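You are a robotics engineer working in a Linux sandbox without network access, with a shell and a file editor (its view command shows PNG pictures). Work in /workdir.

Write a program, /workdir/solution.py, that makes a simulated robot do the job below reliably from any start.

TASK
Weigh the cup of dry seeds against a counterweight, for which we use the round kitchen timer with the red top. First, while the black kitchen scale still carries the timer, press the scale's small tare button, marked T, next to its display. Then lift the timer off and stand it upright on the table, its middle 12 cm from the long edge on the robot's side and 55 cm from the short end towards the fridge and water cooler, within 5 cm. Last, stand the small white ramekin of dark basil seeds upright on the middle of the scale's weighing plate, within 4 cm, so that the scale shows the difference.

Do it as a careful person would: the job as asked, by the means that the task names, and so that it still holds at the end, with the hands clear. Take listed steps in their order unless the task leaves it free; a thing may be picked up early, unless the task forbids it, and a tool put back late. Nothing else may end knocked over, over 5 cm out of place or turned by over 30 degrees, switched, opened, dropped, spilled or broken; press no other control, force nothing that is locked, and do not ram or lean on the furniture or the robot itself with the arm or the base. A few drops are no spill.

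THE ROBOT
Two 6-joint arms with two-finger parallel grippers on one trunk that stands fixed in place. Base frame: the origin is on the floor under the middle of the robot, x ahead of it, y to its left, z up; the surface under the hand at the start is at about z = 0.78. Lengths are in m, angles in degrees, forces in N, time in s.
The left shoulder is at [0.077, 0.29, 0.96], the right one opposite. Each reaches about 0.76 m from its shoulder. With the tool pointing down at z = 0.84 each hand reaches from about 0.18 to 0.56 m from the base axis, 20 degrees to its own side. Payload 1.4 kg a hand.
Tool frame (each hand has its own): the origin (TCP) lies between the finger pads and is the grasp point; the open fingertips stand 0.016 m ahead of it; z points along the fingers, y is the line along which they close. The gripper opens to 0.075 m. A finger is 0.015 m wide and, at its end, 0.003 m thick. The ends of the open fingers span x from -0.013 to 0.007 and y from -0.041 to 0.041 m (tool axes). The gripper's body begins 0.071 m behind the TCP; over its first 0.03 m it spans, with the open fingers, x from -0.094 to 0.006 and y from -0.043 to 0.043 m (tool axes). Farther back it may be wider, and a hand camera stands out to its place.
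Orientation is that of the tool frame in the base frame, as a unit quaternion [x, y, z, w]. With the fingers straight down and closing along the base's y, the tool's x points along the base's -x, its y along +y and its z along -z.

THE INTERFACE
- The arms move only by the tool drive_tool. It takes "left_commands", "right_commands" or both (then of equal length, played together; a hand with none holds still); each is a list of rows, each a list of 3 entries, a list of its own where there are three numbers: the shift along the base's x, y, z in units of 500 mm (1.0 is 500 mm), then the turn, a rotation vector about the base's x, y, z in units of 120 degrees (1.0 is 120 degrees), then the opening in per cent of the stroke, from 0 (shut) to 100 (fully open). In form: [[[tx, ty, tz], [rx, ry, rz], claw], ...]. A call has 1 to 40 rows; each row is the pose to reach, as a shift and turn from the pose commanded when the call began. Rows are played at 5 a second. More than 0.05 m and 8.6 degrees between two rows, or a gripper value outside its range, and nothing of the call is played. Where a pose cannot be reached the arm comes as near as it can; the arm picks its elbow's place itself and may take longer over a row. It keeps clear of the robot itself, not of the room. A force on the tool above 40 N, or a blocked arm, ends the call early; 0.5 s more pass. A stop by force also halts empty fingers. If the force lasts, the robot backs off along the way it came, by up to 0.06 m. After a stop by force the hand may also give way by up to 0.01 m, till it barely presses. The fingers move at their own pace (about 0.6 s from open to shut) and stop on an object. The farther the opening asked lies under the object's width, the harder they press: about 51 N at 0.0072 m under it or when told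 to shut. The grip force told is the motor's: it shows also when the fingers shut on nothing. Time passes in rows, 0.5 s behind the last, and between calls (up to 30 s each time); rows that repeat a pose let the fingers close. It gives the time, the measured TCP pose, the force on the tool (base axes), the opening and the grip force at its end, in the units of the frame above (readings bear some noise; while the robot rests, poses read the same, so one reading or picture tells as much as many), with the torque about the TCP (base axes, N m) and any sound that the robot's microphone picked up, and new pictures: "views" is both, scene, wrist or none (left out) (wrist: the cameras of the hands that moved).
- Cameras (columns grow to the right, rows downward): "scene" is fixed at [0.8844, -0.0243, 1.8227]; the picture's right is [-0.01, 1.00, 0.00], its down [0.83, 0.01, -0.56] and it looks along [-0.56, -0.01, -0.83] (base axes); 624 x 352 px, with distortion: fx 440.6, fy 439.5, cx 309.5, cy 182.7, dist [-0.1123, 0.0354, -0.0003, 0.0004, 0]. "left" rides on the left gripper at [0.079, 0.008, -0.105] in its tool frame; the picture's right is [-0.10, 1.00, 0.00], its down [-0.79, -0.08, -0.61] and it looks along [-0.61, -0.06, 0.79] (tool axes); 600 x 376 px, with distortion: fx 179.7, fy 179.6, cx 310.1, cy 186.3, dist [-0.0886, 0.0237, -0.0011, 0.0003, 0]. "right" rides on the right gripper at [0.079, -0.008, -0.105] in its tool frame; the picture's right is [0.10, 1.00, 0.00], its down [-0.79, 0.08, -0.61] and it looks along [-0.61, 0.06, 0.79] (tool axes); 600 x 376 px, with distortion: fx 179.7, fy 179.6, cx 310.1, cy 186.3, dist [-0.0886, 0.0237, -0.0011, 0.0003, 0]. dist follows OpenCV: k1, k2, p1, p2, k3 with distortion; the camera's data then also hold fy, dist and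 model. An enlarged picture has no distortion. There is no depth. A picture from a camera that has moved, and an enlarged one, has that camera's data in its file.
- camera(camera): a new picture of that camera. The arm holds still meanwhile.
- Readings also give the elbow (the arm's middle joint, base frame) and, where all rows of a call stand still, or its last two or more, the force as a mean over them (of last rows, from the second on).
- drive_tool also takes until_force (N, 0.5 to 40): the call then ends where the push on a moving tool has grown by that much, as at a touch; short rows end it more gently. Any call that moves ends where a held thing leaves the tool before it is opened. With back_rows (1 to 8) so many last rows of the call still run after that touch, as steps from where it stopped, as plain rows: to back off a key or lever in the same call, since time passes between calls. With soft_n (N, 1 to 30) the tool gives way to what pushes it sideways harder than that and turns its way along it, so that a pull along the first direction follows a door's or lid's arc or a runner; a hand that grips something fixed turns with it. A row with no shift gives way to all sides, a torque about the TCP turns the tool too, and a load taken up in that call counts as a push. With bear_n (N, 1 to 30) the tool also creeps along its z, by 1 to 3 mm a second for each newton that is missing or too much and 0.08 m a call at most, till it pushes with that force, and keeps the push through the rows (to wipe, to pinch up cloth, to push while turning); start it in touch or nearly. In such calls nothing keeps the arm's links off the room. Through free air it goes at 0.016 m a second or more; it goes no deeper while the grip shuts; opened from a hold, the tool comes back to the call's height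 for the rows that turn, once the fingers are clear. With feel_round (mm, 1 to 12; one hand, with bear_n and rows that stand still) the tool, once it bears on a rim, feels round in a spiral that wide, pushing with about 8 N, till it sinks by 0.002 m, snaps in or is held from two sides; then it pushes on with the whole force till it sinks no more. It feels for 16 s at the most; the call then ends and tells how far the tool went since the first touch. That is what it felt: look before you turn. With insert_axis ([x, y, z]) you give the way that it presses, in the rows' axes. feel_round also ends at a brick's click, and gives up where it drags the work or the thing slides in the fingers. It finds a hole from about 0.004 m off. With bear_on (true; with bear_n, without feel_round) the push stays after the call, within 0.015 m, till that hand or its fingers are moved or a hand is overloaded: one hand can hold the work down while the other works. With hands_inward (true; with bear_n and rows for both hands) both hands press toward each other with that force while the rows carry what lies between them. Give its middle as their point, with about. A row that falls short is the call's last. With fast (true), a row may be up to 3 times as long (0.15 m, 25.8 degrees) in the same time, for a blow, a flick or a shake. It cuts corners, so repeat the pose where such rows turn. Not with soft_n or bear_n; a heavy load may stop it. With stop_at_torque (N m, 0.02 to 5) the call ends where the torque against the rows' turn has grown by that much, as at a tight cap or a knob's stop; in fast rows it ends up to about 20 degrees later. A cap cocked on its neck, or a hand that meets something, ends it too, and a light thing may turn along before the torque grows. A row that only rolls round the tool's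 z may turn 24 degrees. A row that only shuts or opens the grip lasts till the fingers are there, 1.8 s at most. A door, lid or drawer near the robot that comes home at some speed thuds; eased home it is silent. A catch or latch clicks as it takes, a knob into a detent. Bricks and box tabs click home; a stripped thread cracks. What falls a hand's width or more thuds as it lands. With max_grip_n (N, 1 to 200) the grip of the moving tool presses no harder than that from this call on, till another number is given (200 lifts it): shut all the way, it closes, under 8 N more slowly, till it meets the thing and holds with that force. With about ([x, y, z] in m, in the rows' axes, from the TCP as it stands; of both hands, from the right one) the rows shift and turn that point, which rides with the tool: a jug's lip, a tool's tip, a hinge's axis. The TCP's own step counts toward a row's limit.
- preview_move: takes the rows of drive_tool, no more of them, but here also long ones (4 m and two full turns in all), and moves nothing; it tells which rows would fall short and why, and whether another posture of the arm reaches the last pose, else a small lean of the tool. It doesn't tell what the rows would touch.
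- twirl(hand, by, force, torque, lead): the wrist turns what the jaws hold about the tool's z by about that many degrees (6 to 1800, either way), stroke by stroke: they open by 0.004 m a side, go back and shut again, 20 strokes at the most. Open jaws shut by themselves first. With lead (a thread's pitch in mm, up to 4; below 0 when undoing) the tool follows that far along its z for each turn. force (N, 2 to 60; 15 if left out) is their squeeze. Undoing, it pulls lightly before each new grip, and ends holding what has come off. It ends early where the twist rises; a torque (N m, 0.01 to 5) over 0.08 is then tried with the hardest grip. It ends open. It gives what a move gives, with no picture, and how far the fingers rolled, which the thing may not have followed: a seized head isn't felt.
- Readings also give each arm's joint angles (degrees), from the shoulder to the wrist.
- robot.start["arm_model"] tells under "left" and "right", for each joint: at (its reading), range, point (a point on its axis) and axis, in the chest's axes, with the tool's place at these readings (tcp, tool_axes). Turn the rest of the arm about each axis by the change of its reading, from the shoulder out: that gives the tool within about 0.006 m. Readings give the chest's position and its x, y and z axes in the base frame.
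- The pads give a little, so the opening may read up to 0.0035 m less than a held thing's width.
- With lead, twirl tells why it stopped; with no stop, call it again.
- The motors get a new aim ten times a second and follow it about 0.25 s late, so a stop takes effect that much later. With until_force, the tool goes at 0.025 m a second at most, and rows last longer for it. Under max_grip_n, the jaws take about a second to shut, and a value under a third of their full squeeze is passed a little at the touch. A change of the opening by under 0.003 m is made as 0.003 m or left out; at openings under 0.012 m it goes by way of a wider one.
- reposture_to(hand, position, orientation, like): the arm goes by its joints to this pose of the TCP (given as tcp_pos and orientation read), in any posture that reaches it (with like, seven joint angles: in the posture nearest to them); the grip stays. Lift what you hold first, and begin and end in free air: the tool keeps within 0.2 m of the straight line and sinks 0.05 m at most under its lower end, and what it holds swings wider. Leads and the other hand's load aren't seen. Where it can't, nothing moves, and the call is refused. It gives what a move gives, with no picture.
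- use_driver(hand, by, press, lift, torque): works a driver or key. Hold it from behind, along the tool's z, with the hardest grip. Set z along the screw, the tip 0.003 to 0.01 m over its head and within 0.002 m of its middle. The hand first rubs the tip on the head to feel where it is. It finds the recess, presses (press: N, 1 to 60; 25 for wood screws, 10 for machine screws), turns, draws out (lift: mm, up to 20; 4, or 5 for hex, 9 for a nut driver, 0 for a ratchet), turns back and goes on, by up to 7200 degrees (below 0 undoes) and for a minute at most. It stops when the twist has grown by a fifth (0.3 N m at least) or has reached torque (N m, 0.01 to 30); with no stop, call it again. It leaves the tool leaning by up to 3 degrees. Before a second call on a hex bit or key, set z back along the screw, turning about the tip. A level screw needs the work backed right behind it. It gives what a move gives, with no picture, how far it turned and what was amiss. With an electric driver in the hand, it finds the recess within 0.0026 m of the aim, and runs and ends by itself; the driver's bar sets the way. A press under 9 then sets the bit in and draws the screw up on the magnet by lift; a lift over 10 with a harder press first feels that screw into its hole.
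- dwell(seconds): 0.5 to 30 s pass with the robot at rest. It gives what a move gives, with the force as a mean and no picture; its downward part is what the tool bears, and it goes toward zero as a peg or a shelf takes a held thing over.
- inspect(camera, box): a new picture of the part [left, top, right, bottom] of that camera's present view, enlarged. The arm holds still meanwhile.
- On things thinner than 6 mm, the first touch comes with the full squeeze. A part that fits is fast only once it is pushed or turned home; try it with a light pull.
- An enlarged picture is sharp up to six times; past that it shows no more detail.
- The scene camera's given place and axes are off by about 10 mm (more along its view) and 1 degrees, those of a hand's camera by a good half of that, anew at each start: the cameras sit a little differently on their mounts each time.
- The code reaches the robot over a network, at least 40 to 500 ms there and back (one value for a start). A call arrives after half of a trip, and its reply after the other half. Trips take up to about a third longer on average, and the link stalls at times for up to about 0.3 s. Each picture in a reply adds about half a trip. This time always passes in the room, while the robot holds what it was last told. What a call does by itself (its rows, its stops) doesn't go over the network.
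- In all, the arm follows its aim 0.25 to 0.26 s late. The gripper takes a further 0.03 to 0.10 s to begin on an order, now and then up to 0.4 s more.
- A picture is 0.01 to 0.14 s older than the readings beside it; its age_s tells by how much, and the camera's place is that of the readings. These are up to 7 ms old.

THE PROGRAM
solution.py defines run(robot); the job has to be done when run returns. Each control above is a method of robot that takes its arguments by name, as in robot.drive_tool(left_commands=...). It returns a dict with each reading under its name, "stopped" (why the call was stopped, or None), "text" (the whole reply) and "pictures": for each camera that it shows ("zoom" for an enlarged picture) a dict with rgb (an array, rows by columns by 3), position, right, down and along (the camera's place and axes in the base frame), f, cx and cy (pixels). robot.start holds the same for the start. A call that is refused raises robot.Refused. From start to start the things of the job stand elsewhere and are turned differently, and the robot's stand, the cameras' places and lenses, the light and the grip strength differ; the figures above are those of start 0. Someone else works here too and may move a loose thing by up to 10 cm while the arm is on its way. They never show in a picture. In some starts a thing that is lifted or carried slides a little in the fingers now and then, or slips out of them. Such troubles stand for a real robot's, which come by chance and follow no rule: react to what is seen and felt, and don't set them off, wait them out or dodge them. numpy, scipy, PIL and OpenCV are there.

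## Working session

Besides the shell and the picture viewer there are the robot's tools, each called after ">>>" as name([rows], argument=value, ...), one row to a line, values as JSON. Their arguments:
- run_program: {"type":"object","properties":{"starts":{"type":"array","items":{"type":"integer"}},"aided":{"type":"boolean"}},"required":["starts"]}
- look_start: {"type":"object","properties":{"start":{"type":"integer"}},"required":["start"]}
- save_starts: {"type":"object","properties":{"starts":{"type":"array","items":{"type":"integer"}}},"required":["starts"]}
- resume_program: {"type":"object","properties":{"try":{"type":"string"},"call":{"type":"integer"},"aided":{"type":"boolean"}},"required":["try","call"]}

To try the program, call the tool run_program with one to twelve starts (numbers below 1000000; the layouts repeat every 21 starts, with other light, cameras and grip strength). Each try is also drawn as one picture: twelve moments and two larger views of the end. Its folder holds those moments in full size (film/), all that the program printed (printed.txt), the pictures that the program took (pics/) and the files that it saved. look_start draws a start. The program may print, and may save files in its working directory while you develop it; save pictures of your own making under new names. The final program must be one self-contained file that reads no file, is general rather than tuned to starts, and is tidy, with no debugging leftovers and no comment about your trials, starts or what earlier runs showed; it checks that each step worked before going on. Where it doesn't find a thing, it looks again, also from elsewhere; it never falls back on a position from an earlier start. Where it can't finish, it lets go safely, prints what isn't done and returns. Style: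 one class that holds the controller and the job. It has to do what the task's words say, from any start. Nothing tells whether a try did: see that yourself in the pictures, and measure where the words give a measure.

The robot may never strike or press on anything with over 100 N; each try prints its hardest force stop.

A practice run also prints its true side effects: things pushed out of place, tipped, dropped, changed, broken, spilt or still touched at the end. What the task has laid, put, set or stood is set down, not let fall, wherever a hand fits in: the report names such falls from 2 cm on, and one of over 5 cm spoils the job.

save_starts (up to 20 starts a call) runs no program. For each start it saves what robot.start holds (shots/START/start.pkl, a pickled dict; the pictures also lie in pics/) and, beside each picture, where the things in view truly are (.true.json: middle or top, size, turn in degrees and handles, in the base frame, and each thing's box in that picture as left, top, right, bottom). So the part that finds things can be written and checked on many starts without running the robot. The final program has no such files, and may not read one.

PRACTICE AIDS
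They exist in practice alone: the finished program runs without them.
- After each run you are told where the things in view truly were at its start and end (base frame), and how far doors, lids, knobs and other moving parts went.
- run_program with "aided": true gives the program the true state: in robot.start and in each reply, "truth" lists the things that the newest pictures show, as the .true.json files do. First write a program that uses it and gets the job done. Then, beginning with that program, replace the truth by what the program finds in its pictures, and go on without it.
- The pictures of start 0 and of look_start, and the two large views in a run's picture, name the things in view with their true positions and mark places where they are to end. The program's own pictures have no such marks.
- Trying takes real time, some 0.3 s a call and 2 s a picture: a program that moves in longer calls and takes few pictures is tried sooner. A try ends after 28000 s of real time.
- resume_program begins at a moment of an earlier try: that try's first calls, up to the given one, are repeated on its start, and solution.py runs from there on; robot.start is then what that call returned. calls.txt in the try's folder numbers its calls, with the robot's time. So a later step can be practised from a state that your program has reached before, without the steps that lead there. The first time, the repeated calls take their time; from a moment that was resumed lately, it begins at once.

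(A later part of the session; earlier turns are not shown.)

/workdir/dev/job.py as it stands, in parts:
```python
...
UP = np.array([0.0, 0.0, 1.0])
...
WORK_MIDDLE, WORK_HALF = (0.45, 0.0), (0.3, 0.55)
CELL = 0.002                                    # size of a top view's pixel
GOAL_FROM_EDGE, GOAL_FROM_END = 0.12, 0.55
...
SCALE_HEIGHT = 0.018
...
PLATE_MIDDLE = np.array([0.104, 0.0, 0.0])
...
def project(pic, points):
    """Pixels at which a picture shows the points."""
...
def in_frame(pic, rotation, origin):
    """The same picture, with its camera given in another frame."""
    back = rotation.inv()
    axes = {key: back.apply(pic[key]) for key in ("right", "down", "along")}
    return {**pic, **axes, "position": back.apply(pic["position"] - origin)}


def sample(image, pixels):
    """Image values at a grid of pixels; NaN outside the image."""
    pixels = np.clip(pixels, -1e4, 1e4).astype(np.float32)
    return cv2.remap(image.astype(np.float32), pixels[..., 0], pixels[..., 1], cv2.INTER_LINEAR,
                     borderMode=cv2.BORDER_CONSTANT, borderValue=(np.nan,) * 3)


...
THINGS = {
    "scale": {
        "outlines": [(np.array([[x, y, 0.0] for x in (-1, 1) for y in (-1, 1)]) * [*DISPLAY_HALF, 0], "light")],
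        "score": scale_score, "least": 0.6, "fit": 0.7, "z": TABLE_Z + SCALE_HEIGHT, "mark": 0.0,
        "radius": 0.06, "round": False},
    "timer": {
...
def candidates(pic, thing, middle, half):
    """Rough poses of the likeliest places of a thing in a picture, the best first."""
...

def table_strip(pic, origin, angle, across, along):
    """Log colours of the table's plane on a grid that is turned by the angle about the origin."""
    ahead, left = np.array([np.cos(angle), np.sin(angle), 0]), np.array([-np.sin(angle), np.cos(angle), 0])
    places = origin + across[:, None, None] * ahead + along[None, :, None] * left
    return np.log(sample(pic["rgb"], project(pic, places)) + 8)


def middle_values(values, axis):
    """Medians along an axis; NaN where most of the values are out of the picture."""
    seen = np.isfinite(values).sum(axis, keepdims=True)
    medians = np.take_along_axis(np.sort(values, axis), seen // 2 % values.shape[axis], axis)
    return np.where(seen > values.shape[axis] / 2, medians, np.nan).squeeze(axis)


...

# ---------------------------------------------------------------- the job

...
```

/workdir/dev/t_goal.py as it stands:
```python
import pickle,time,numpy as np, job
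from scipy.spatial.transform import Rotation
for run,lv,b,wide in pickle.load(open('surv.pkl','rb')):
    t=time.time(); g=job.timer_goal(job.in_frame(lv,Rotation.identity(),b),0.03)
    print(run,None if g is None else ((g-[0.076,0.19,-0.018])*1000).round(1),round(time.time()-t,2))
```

View /workdir/dev/a.png

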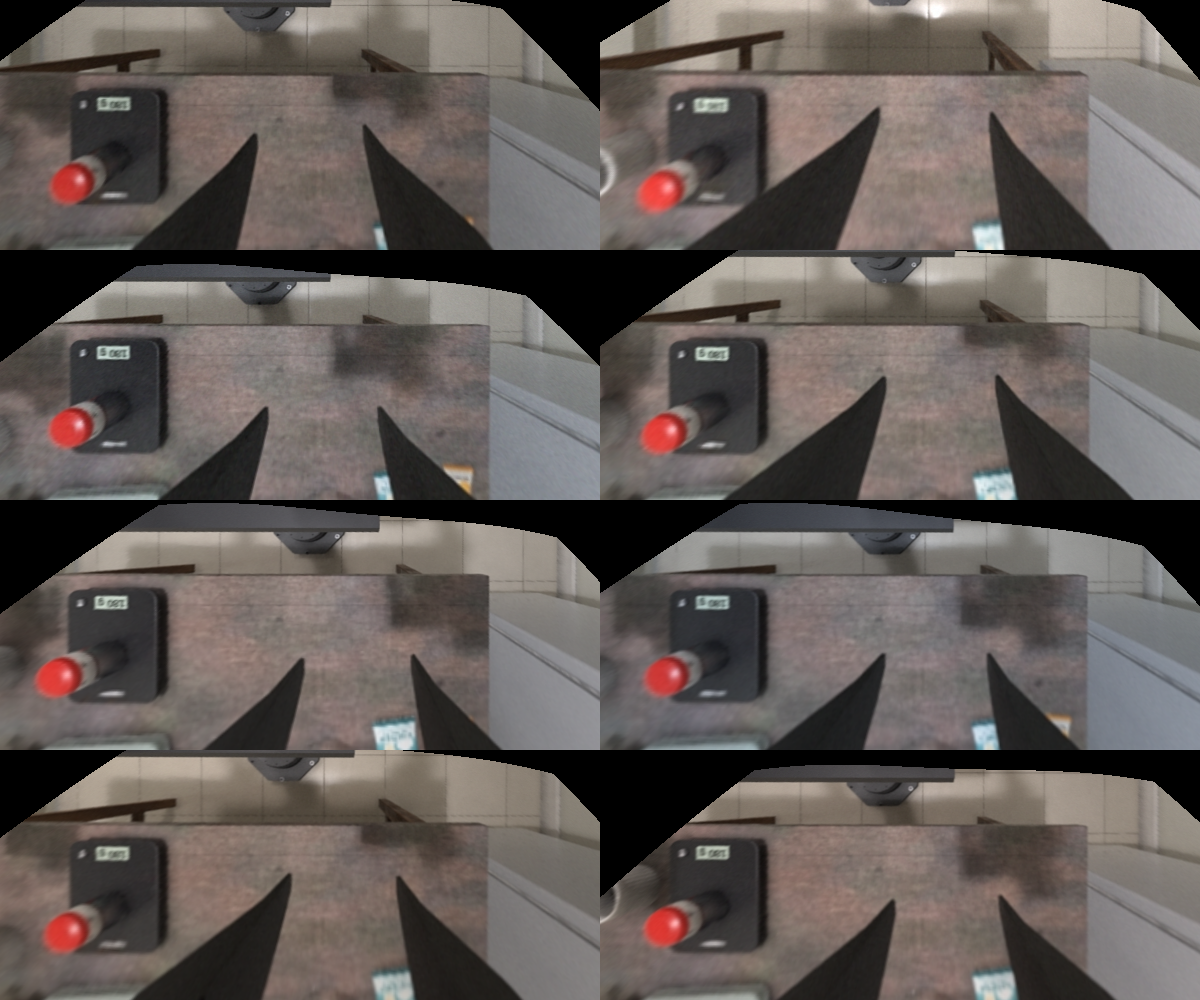

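```bash
cd /workdir/dev; cat > t_goal2.py <<'E'
import pickle,numpy as np, job, cv2
from job import *
np.set_printoptions(linewidth=200,precision=3,suppress=True)
for run,lv,b,wide in pickle.load(open('surv.pkl','rb')):
    pic=in_frame(lv,Rotation.identity(),b); facing=0.03
    origin = (PLATE_MIDDLE * 0.8) - SCALE_HEIGHT * UP
    across = np.arange(-0.09, -0.4, -CELL)
    angles = facing + np.radians(np.arange(-12, 12.1, 0.25))
    strips = np.array([table_strip(pic, origin, a, across, np.arange(0.12, 0.56, 0.006)) for a in angles])
    sharp = np.nan_to_num(middle_values(np.abs(strips[:, 2:] - strips[:, :-2]).mean(-1), 2))
    strong = sharp.max(0) > max(0.5 * sharp.max(), 4 * np.median(sharp[sharp > 0]) if sharp.any() else 1)
    near = sharp[:, np.argmax(strong):np.argmax(strong) + 20]
    angle, step = np.unravel_index(np.argmax(near), near.shape)
    angle, edge = angles[angle], across[np.argmax(strong) + step + 1]
    along = np.arange(0.15, 1.1, CELL)
    strip = table_strip(pic, origin, angle, edge + np.arange(0.015, 0.1, CELL), along)
    sharp = middle_values(np.abs(strip[:, 2:] - strip[:, :-2]).mean(-1), 0)
    hue = middle_values(strip[..., [0, 2]] - strip[..., [1]], 0)[1:-1]
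    window = np.r_[np.full(10, 0.1), np.zeros(3), np.full(10, -0.1)]
    ch=[np.convolve(np.pad(hue[:, k], 11, constant_values=np.nan), window, "valid") for k in (0, 1)]
    change = np.hypot(*ch)
    s=np.nan_to_num(sharp * change ** 2); best = np.argmax(s)
    s2=s.copy(); s2[max(best-15,0):best+15]=0; b2=np.argmax(s2)
    print(run[-7:],np.degrees(angle).round(2),round(edge+origin[0],3),'best',along[best+1].round(3),sharp[best].round(3),ch[0][best].round(3),ch[1][best].round(3),'2nd',along[b2+1].round(3),sharp[b2].round(3),ch[0][b2].round(3),ch[1][b2].round(3))
E
python3 t_goal2.py
```

```text
_start1 -0.28 -0.051 best 0.728 0.144 -0.046 -0.004 2nd 0.55 0.051 0.021 -0.039
start11 -0.03 -0.051 best 0.726 0.136 -0.061 0.034 2nd 0.684 0.034 -0.037 0.011
start13 -0.03 -0.049 best 0.728 0.16 -0.045 -0.014 2nd 0.688 0.034 -0.038 0.009
start16 -0.28 -0.051 best 0.728 0.163 -0.045 -0.002 2nd 0.676 0.053 -0.025 0.017
_start2 -0.03 -0.049 best 0.726 0.455 -0.047 0.016 2nd 0.53 0.139 -0.007 -0.04
_start6 -0.03 -0.049 best 0.472 0.137 0.026 -0.039 2nd 0.724 0.189 -0.037 -0.013
_start7 0.22 -0.049 best 0.726 0.136 -0.047 -0.004 2nd 0.556 0.042 0.019 -0.028
_start9 0.22 -0.047 best 0.724 0.165 -0.034 -0.016 2nd 0.474 0.073 0.035 -0.036
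```

```bash
cd /workdir/dev; cat > t_goal2.py <<'E'
import pickle,numpy as np, job, cv2
from job import *
np.set_printoptions(linewidth=200,precision=3,suppress=True)
def lines(pic,origin,angles,across,along,axis):
    out=[]
    for a in angles:
        s=table_strip(pic,origin,a,across,along)
        if axis: s=s.swapaxes(0,1)
        out.append(np.nan_to_num(np.linalg.norm(middle_values(s[2:]-s[:-2],1),axis=-1)))
    return np.array(out)
for run,lv,b,wide in pickle.load(open('surv.pkl','rb')):
    pic=in_frame(lv,Rotation.identity(),b); facing=0.03
    origin = (PLATE_MIDDLE * 0.8) - SCALE_HEIGHT * UP
    across = np.arange(-0.09, -0.4, -CELL)
    angles = facing + np.radians(np.arange(-12, 12.1, 0.25))
    sh=lines(pic,origin,angles,across,np.arange(0.12, 0.56, 0.006),0)
    def tops(sh,xs,angles):
        s=sh.max(0).copy(); o=[]
        for _ in range(4):
            k=np.argmax(s); o.append((xs[k+1].round(3),np.degrees(angles[np.argmax(sh[:,k])]).round(1),s[k].round(2))); s[max(k-12,0):k+12]=0
        return ' '.join('(%.3f %.1f %.2f)'%t for t in o)
    print(run[-7:],'near',tops(sh,across+origin[0],angles))
    along = np.arange(0.15, 1.1, CELL); o2=np.array([-0.05,0,-0.018]); an=np.radians(np.arange(-3,3.1,.5))
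    sh=lines(pic,o2,an,np.arange(0.015,0.28,0.004),along,1)
    print('         end',tops(sh,along,an))
E
python3 t_goal2.py
```

```text
_start1 near (-0.051 -0.3 0.79) (-0.187 -0.0 0.52) (-0.075 -0.5 0.13) (-0.143 -0.3 0.09)
         end (0.728 -0.5 0.23) (0.526 2.0 0.06) (0.482 3.0 0.05) (0.256 -3.0 0.05)
start11 near (-0.051 -0.0 0.75) (-0.235 0.2 0.70) (-0.185 -2.3 0.14) (-0.157 2.0 0.13)
         end (0.524 3.0 0.43) (0.728 -1.0 0.22) (0.548 -1.5 0.07) (0.288 -3.0 0.04)
start13 near (-0.049 -0.0 0.73) (-0.139 -0.3 0.54) (-0.099 1.5 0.12) (-0.073 5.0 0.08)
         end (0.728 0.0 0.26) (0.534 -2.5 0.07) (0.408 2.5 0.06) (0.508 1.5 0.05)
start16 near (-0.051 -0.3 0.83) (-0.187 -0.0 0.78) (-0.143 -0.5 0.12) (-0.075 -0.8 0.10)
         end (0.728 0.0 0.26) (0.548 1.5 0.07) (0.318 -0.5 0.06) (0.602 -2.0 0.05)
_start2 near (-0.137 -0.0 1.21) (-0.049 -0.0 0.68) (-0.111 -0.5 0.15) (-0.085 3.2 0.08)
         end (0.726 0.5 0.57) (0.576 1.0 0.09) (0.526 2.0 0.08) (0.386 -1.0 0.04)
_start6 near (-0.049 -0.0 0.58) (-0.135 0.2 0.51) (-0.109 -0.3 0.12) (-0.083 2.7 0.11)
         end (0.724 0.0 0.23) (0.526 0.5 0.10) (0.676 1.5 0.06) (0.470 -2.0 0.05)
_start7 near (-0.049 0.2 0.70) (-0.185 0.2 0.67) (-0.075 -0.5 0.12) (-0.145 -0.5 0.11)
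         end (0.726 -0.5 0.23) (0.538 3.0 0.09) (0.582 -3.0 0.06) (0.318 -1.5 0.05)
_start9 near (-0.137 -0.0 0.64) (-0.047 0.2 0.51) (-0.103 0.2 0.12) (-0.077 3.5 0.10)
         end (0.724 0.0 0.22) (0.556 -0.5 0.07) (0.462 2.0 0.06) (0.330 -1.0 0.05)
```

```bash
cd /workdir/dev; python3 - <<'E'
s=open('job.py').read()
a=s.index('def table_strip('); b=s.index('# ---------------------------------------------------------------- the job')
new='''def line_strength(pic, origin, angle, offsets, stretch):
    """How sharply the colour changes over parallel level lines, in the weakest third of each.

    The lines run at the angle, lie the offsets to the left of the origin and span the stretch.
    """
    turn = Rotation.from_rotvec(angle * UP)
    ahead, left = turn.apply([[1, 0, 0], [0, 1, 0]])
    places = origin + offsets[:, None, None] * left + np.linspace(*stretch, 63)[:, None] * ahead
    colours = np.log(sample(pic["rgb"], project(pic, places)) + 8)
    steps = np.nan_to_num(colours[2:] - colours[:-2]).reshape(-1, 3, 21, 3)
    return np.pad(np.linalg.norm(np.median(steps, 2), axis=-1).min(1), 1)


def first_edge(pic, origin, angle, slack, offsets, stretch):
    """The first clear line, going out through the offsets: a point on it and its angle, or None."""
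    angles = angle + np.radians(np.arange(-slack, slack + 0.1, 0.25))
    strength = np.array([line_strength(pic, origin, a, offsets, stretch) for a in angles])
    clear = np.flatnonzero(strength.max(0) > max(0.11, 0.35 * strength.max()))
    if not len(clear):
        return None
    strength = strength[:, :clear[0] + 15]
    turn, step = np.unravel_index(np.argmax(strength), strength.shape)
    return origin + Rotation.from_rotvec(angles[turn] * UP).apply([0, offsets[step], 0]), angles[turn]


def timer_goal(pic, facing):
    """The timer's place, from the table's near edge and left end, or None.

    Picture and result are in the scale's frame; facing is the direction of the robot's x in it.
    """
    near = first_edge(pic, PLATE_MIDDLE - SCALE_HEIGHT * UP, facing + np.pi / 2, 12,
                      np.arange(0.1, 0.45, CELL), (0.13, 0.55))
    if near is None:
        return None
    inward = near[1] - np.pi / 2
    end = first_edge(pic, near[0], inward, 3, np.arange(0.2, 1.1, CELL), (0.015, 0.24))
    if end is None:
        return None
    return end[0] + Rotation.from_rotvec(inward * UP).apply([GOAL_FROM_EDGE, -GOAL_FROM_END, 0])


'''
open('job.py','w').write(s[:a]+new+s[b:])
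E
python3 t_goal.py
cat > t_goal2.py <<'E'
import pickle,numpy as np, job, cv2
from job import *
for run,lv,b,wide in pickle.load(open('surv.pkl','rb')):
    pic=in_frame(lv,Rotation.identity(),b)
    def tops(sh,xs,angles):
        s=sh.max(0).copy(); o=[]
        for _ in range(4):
            k=np.argmax(s); o.append((xs[k].round(3),np.degrees(angles[np.argmax(sh[:,k])]).round(1),s[k].round(2))); s[max(k-12,0):k+12]=0
        return ' '.join('(%.3f %.1f %.2f)'%t for t in o)
    an=np.radians(90+np.arange(-12,12.1,.25)); off=np.arange(.1,.45,CELL)
    print(run[-7:],'near',tops(np.array([line_strength(pic,np.array([.104,0,-.018]),a,off,(.13,.55)) for a in an]),off,an))
    an=np.radians(np.arange(-3,3.1,.25)); off=np.arange(.2,1.1,CELL)
    print('         end',tops(np.array([line_strength(pic,np.array([-.05,0,-.018]),a,off,(.015,.24)) for a in an]),off,an))
E
python3 t_goal2.py
```

```text
../runs/004_start1 [-26.  -14.6   0. ] 0.19
../runs/004_start11 [  6.8 -12.1   0. ] 0.2
../runs/004_start13 [-10.3 -11.6   0. ] 0.19
../runs/004_start16 [ -2.3 -10.    0. ] 0.2
../runs/004_start2 [-17.8 -15.9   0. ] 0.19
../runs/004_start6 [ 14.8 -12.4   0. ] 0.18
../runs/004_start7 [ 23.7 -10.5   0. ] 0.18
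../runs/004_start9 [ 16.1 -12.4   0. ] 0.19
_start1 near (0.292 90.0 0.29) (0.152 90.0 0.14) (0.176 89.8 0.13) (0.102 88.5 0.10)
         end (0.728 -0.5 0.22) (0.530 -2.5 0.05) (0.490 -1.0 0.04) (0.598 -0.8 0.04)
start11 near (0.154 90.0 0.73) (0.178 86.8 0.13) (0.286 88.5 0.11) (0.358 87.0 0.10)
         end (0.728 -1.0 0.21) (0.558 -2.8 0.05) (0.526 1.2 0.04) (0.282 -1.0 0.04)
start13 near (0.160 89.5 0.37) (0.214 90.2 0.09) (0.104 88.0 0.06) (0.274 78.0 0.06)
         end (0.728 -0.2 0.24) (0.552 -1.8 0.06) (0.524 2.8 0.06) (0.416 2.8 0.05)
start16 near (0.296 89.2 0.33) (0.158 90.2 0.22) (0.248 89.0 0.11) (0.132 102.0 0.07)
         end (0.730 -0.8 0.24) (0.602 -2.2 0.05) (0.556 -1.0 0.05) (0.306 0.0 0.04)
_start2 near (0.154 89.8 0.60) (0.238 90.5 0.51) (0.210 90.8 0.12) (0.262 84.0 0.06)
         end (0.724 1.0 0.26) (0.516 3.0 0.04) (0.582 -0.5 0.04) (0.324 2.0 0.04)
_start6 near (0.150 90.8 0.41) (0.210 90.8 0.09) (0.264 83.2 0.09) (0.234 92.5 0.09)
         end (0.722 0.5 0.20) (0.514 2.2 0.05) (0.674 3.0 0.05) (0.452 2.5 0.04)
_start7 near (0.286 90.8 0.25) (0.148 91.0 0.20) (0.178 89.8 0.12) (0.244 90.5 0.09)
         end (0.726 -0.8 0.21) (0.318 -1.0 0.05) (0.594 1.2 0.05) (0.566 -0.8 0.04)
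_start9 near (0.148 91.0 0.37) (0.232 92.8 0.21) (0.206 90.8 0.10) (0.274 78.0 0.08)
         end (0.722 0.5 0.20) (0.564 -1.8 0.04) (0.460 1.0 0.04) (0.320 3.0 0.04)
```

```bash
cd /workdir/dev; python3 - <<'E'
s=open('job.py').read()
a=s.index('def line_strength('); b=s.index('# ---------------------------------------------------------------- the job')
new='''def line_strength(pic, origin, angle, offsets, stretches):
    """How sharply the colour changes over parallel level lines, in the weakest of their stretches.

    The lines run at the angle and lie the offsets to the left of the origin.
    """
    ahead, left = Rotation.from_rotvec(angle * UP).apply([[1, 0, 0], [0, 1, 0]])
    stations = np.array([np.linspace(*stretch, 41) for stretch in stretches])
    places = origin + offsets[:, None, None] * left + stations.reshape(-1, 1) * ahead
    colours = np.log(sample(pic["rgb"], project(pic, places)) + 8)
    steps = np.nan_to_num(colours[2:] - colours[:-2]).reshape(-1, *stations.shape, 3)
    return np.pad(np.linalg.norm(np.median(steps, 2), axis=-1).min(1), 1)


def first_edge(pic, origin, angle, slack, offsets, stretches):
    """The first clear line, going out through the offsets: a point on it and its angle, or None."""
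    angles = angle + np.radians(np.arange(-slack, slack + 0.1, 0.25))
    strength = np.array([line_strength(pic, origin, a, offsets, stretches) for a in angles])
    clear = np.flatnonzero(strength.max(0) > max(0.1, 0.33 * strength.max()))
    if not len(clear):
        return None
    strength = strength[:, :clear[0] + 20]
    turn, step = np.unravel_index(np.argmax(strength), strength.shape)
    return origin + Rotation.from_rotvec(angles[turn] * UP).apply([0, offsets[step], 0]), angles[turn]


def timer_goal(pic, facing):
    """The timer's place, from the table's near edge and left end, or None.

    Picture and result are in the scale's frame; facing is the direction of the robot's x in it.
    """
    near = first_edge(pic, PLATE_MIDDLE - SCALE_HEIGHT * UP, facing + np.pi / 2, 12,
                      np.arange(0.1, 0.45, CELL), [(0.13, 0.55)])
    if near is None:
        return None
    inward = near[1] - np.pi / 2
    end = first_edge(pic, near[0], inward, 3, np.arange(0.2, 1.1, CELL), [(0.015, 0.09), (0.09, 0.24)])
    if end is None:
        return None
    return end[0] + Rotation.from_rotvec(inward * UP).apply([GOAL_FROM_EDGE, -GOAL_FROM_END, 0])


'''
open('job.py','w').write(s[:a]+new+s[b:])
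E
python3 t_goal.py
```

```text
../runs/004_start1 [ -3.2 -11.7   0. ] 0.22
../runs/004_start11 [ -7.1 -13.8   0. ] 0.23
../runs/004_start13 [ -5.1 -11.8   0. ] 0.25
../runs/004_start16 [ -2.7 -12.    0. ] 0.21
../runs/004_start2 [-23.6 -16.4   0. ] 0.21
../runs/004_start6 [-11.5 -17.8   0. ] 0.21
../runs/004_start7 [ -5.9 -16.    0. ] 0.22
../runs/004_start9 [ -3.9 -16.    0. ] 0.18
```

```bash
cd /workdir/dev; cat > t_goal2.py <<'E'
import pickle,numpy as np, job, cv2
from job import *
for run,lv,b,wide in pickle.load(open('surv.pkl','rb')):
    pic=in_frame(lv,Rotation.identity(),b)
    near = first_edge(pic, PLATE_MIDDLE - SCALE_HEIGHT * UP, 0.03 + np.pi / 2, 12, np.arange(0.1, 0.45, CELL), [(0.13, 0.55)])
    end = first_edge(pic, near[0], near[1]-np.pi/2, 3, np.arange(0.2, 1.1, CELL), [(0.015, 0.09), (0.09, 0.24)])
    print(run[-7:],near[0].round(4),np.degrees(near[1]).round(2),end[0].round(4),np.degrees(end[1]).round(2))
E
python3 t_goal2.py
```

```text
_start1 [-0.052   0.0014 -0.018 ] 89.47 [-0.0421  0.7294 -0.018 ] -0.78
start11 [-0.052   0.0008 -0.018 ] 89.72 [-0.0484  0.7268 -0.018 ] -0.28
start13 [-0.05    0.0008 -0.018 ] 89.72 [-0.0464  0.7287 -0.018 ] -0.28
start16 [-0.05    0.0001 -0.018 ] 89.97 [-0.0464  0.7281 -0.018 ] -0.28
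_start2 [-0.048  -0.0006 -0.018 ] 90.22 [-0.0697  0.7231 -0.018 ] 1.72
_start6 [-0.05    0.0008 -0.018 ] 89.72 [-0.0528  0.7228 -0.018 ] 0.22
_start7 [-0.05    0.0001 -0.018 ] 89.97 [-0.0496  0.7241 -0.018 ] -0.03
_start9 [-0.048   0.0001 -0.018 ] 89.97 [-0.0476  0.7241 -0.018 ] -0.03
```

```bash
cd /workdir/dev; python3 - <<'E'
s=open('job.py').read()
s=s.replace('''    return end[0] + Rotation.from_rotvec(inward * UP).apply([GOAL_FROM_EDGE, -GOAL_FROM_END, 0])
''','''    to_corner = np.linalg.norm(end[0] - near[0])
    return near[0] + Rotation.from_rotvec(inward * UP).apply([GOAL_FROM_EDGE, to_corner - GOAL_FROM_END, 0])
''')
open('job.py','w').write(s)
E
python3 t_goal.py
cat > t_scene.py <<'E'
import pickle,json,glob,time,numpy as np, job
from job import *
N={'scale':None,'timer':'kitchen timer','ramekin':'ramekin'}
for k in range(20):
    st=pickle.load(open(f'../shots/{k}/start.pkl','rb')); pic=st['pictures']['scene']
    tj=json.load(open(glob.glob(f'../shots/{k}/pics/*scene*.true.json')[0]))
    tj=tj if isinstance(tj,list) else tj.get('things',tj)
    T={t['name']:t for t in tj}
    o=[]
    for n,th in THINGS.items():
        c=np.array(T['kitchen scale tare button']['centre'])+[0,.055,0] if n=='scale' else np.array(T[N[n]]['centre'])
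        t=time.time(); cs=list(candidates(pic,th,WORK_MIDDLE,WORK_HALF))
        o.append('%s %s %.1fs'%(n,[int(np.linalg.norm(x[:2]-c[:2])*1000) for x in cs],time.time()-t))
    print(k,' | '.join(o))
E
python3 t_scene.py
```

```text
../runs/004_start1 [ -6.3 -11.7   0. ] 0.19
../runs/004_start11 [ -7.1 -13.8   0. ] 0.2
../runs/004_start13 [ -5.1 -11.8   0. ] 0.2
../runs/004_start16 [ -5.9 -12.    0. ] 0.2
../runs/004_start2 [ -4.7 -16.1   0. ] 0.19
../runs/004_start6 [ -5.2 -17.8   0. ] 0.21
../runs/004_start7 [ -5.9 -16.    0. ] 0.21
../runs/004_start9 [ -3.9 -16.    0. ] 0.21
0 scale [27, 40, 99] 1.2s | timer [21] 0.0s | ramekin [30, 154] 0.2s
1 scale [36, 259] 1.1s | timer [30] 0.0s | ramekin [31, 260] 0.2s
2 scale [4, 194, 104] 1.1s | timer [8] 0.0s | ramekin [7, 190] 0.2s
3 scale [13, 424, 120] 1.0s | timer [15] 0.0s | ramekin [10, 179] 0.2s
4 scale [4, 222, 251] 1.0s | timer [6] 0.0s | ramekin [8] 0.2s
5 scale [5, 356, 454] 1.1s | timer [12] 0.0s | ramekin [7] 0.2s
6 scale [9, 91, 87] 1.1s | timer [6] 0.0s | ramekin [32, 203] 0.2s
7 scale [26, 400, 351] 1.0s | timer [18] 0.0s | ramekin [42, 138] 0.2s
8 scale [22, 98, 226] 1.1s | timer [20] 0.0s | ramekin [31] 0.2s
9 scale [16, 62, 402] 1.1s | timer [9] 0.0s | ramekin [18, 310] 0.2s
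10 scale [19, 332, 279] 1.1s | timer [12] 0.0s | ramekin [27, 174] 0.2s
11 scale [19, 374, 268] 1.1s | timer [23] 0.0s | ramekin [7] 0.2s
12 scale [13, 380, 321] 1.1s | timer [9] 0.0s | ramekin [26, 216, 221] 0.2s
13 scale [2, 391, 121] 1.0s | timer [2] 0.0s | ramekin [14, 212, 213] 0.2s
14 scale [29, 68, 136] 1.1s | timer [32] 0.0s | ramekin [16, 232, 220] 0.2s
15 scale [14, 414] 1.0s | timer [18] 0.0s | ramekin [7] 0.2s
16 scale [24, 197, 204] 1.1s | timer [19] 0.0s | ramekin [34, 204] 0.2s
17 scale [20, 235, 80] 1.1s | timer [19] 0.0s | ramekin [16, 278, 332] 0.2s
18 scale [14, 475, 563] 1.2s | timer [12] 0.0s | ramekin [38, 205] 0.3s
19 scale [24, 164, 64] 1.2s | timer [28] 0.1s | ramekin [20, 185] 0.2s
```

```bash
cd /workdir; cat dev/job.py dev/footer.py > solution.py
```

```text
(no output)
```

>>> run_program(starts=[0], aided=true)

```text
start 0: the program ran to its end; ended at 188 s after 130 calls; force stops 0; side effects: none; picture: runs/005_start0/film.png
truly, at the start (base frame, m): kitchen scale tare button middle [0.299, -0.035, 0.799], slid to -0.0 (shut 0.0, open 0.002); kitchen timer middle [0.403, 0.02, 0.815], turned -90.0 degrees; table front strip top [0.375, 0.0, 0.78], turned -90.0 degrees; ramekin middle [0.358, -0.145, 0.803], turned 94.0 degrees; kitchen scale pan top [0.403, 0.02, 0.798], turned -90.0 degrees; dial middle [0.403, 0.02, 0.846], turned to 0.0 degrees (shut 0.0, open 355.0); kitchen scale middle [0.385, 0.02, 0.789], turned -90.0 degrees; artificial flower bunch middle [0.644, -0.193, 0.877], turned -90.0 degrees; woven flower basket middle [0.657, -0.185, 0.826], turned -90.0 degrees; clear plastic tub middle [0.65, 0.0, 0.812], turned -88.0 degrees; coconut jelly middle [0.649, 0.0, 0.79]; glass mug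 middle [0.612, 0.432, 0.846], turned 110.0 degrees
truly, at the end (base frame, m): kitchen scale tare button middle [0.299, -0.035, 0.799], slid to -0.0 (shut 0.0, open 0.002); kitchen timer middle [0.391, 0.192, 0.797], turned -66.0 degrees; table front strip top [0.375, 0.0, 0.78], turned -90.0 degrees; ramekin middle [0.412, 0.015, 0.821], turned 104.0 degrees; kitchen scale pan top [0.403, 0.02, 0.798], turned -90.0 degrees; dial middle [0.391, 0.192, 0.828], turned to 0.0 degrees (shut 0.0, open 355.0); glass mug middle [0.612, 0.432, 0.846], turned 110.0 degrees; milk powder sachet middle [0.59, 0.57, 0.786], turned -82.0 degrees; spoon middle [0.62, -0.42, 0.789], turned -4.0 degrees; teaspoon middle [0.59, -0.59, 0.787], turned 5.0 degrees
truly, parts that move: kitchen scale tare button slides from 0 (shut) to 2 (open) mm: -0 at the start, -0 to 0.7 on the way, -0 at the end; dial turns from 0 (shut) to 355 (open) degrees: 0 at the start, 0 to 0 on the way, 0 at the end
Trying again: the fingers didn't get round the timer.
Trying again: the fingers didn't get round the timer.
```

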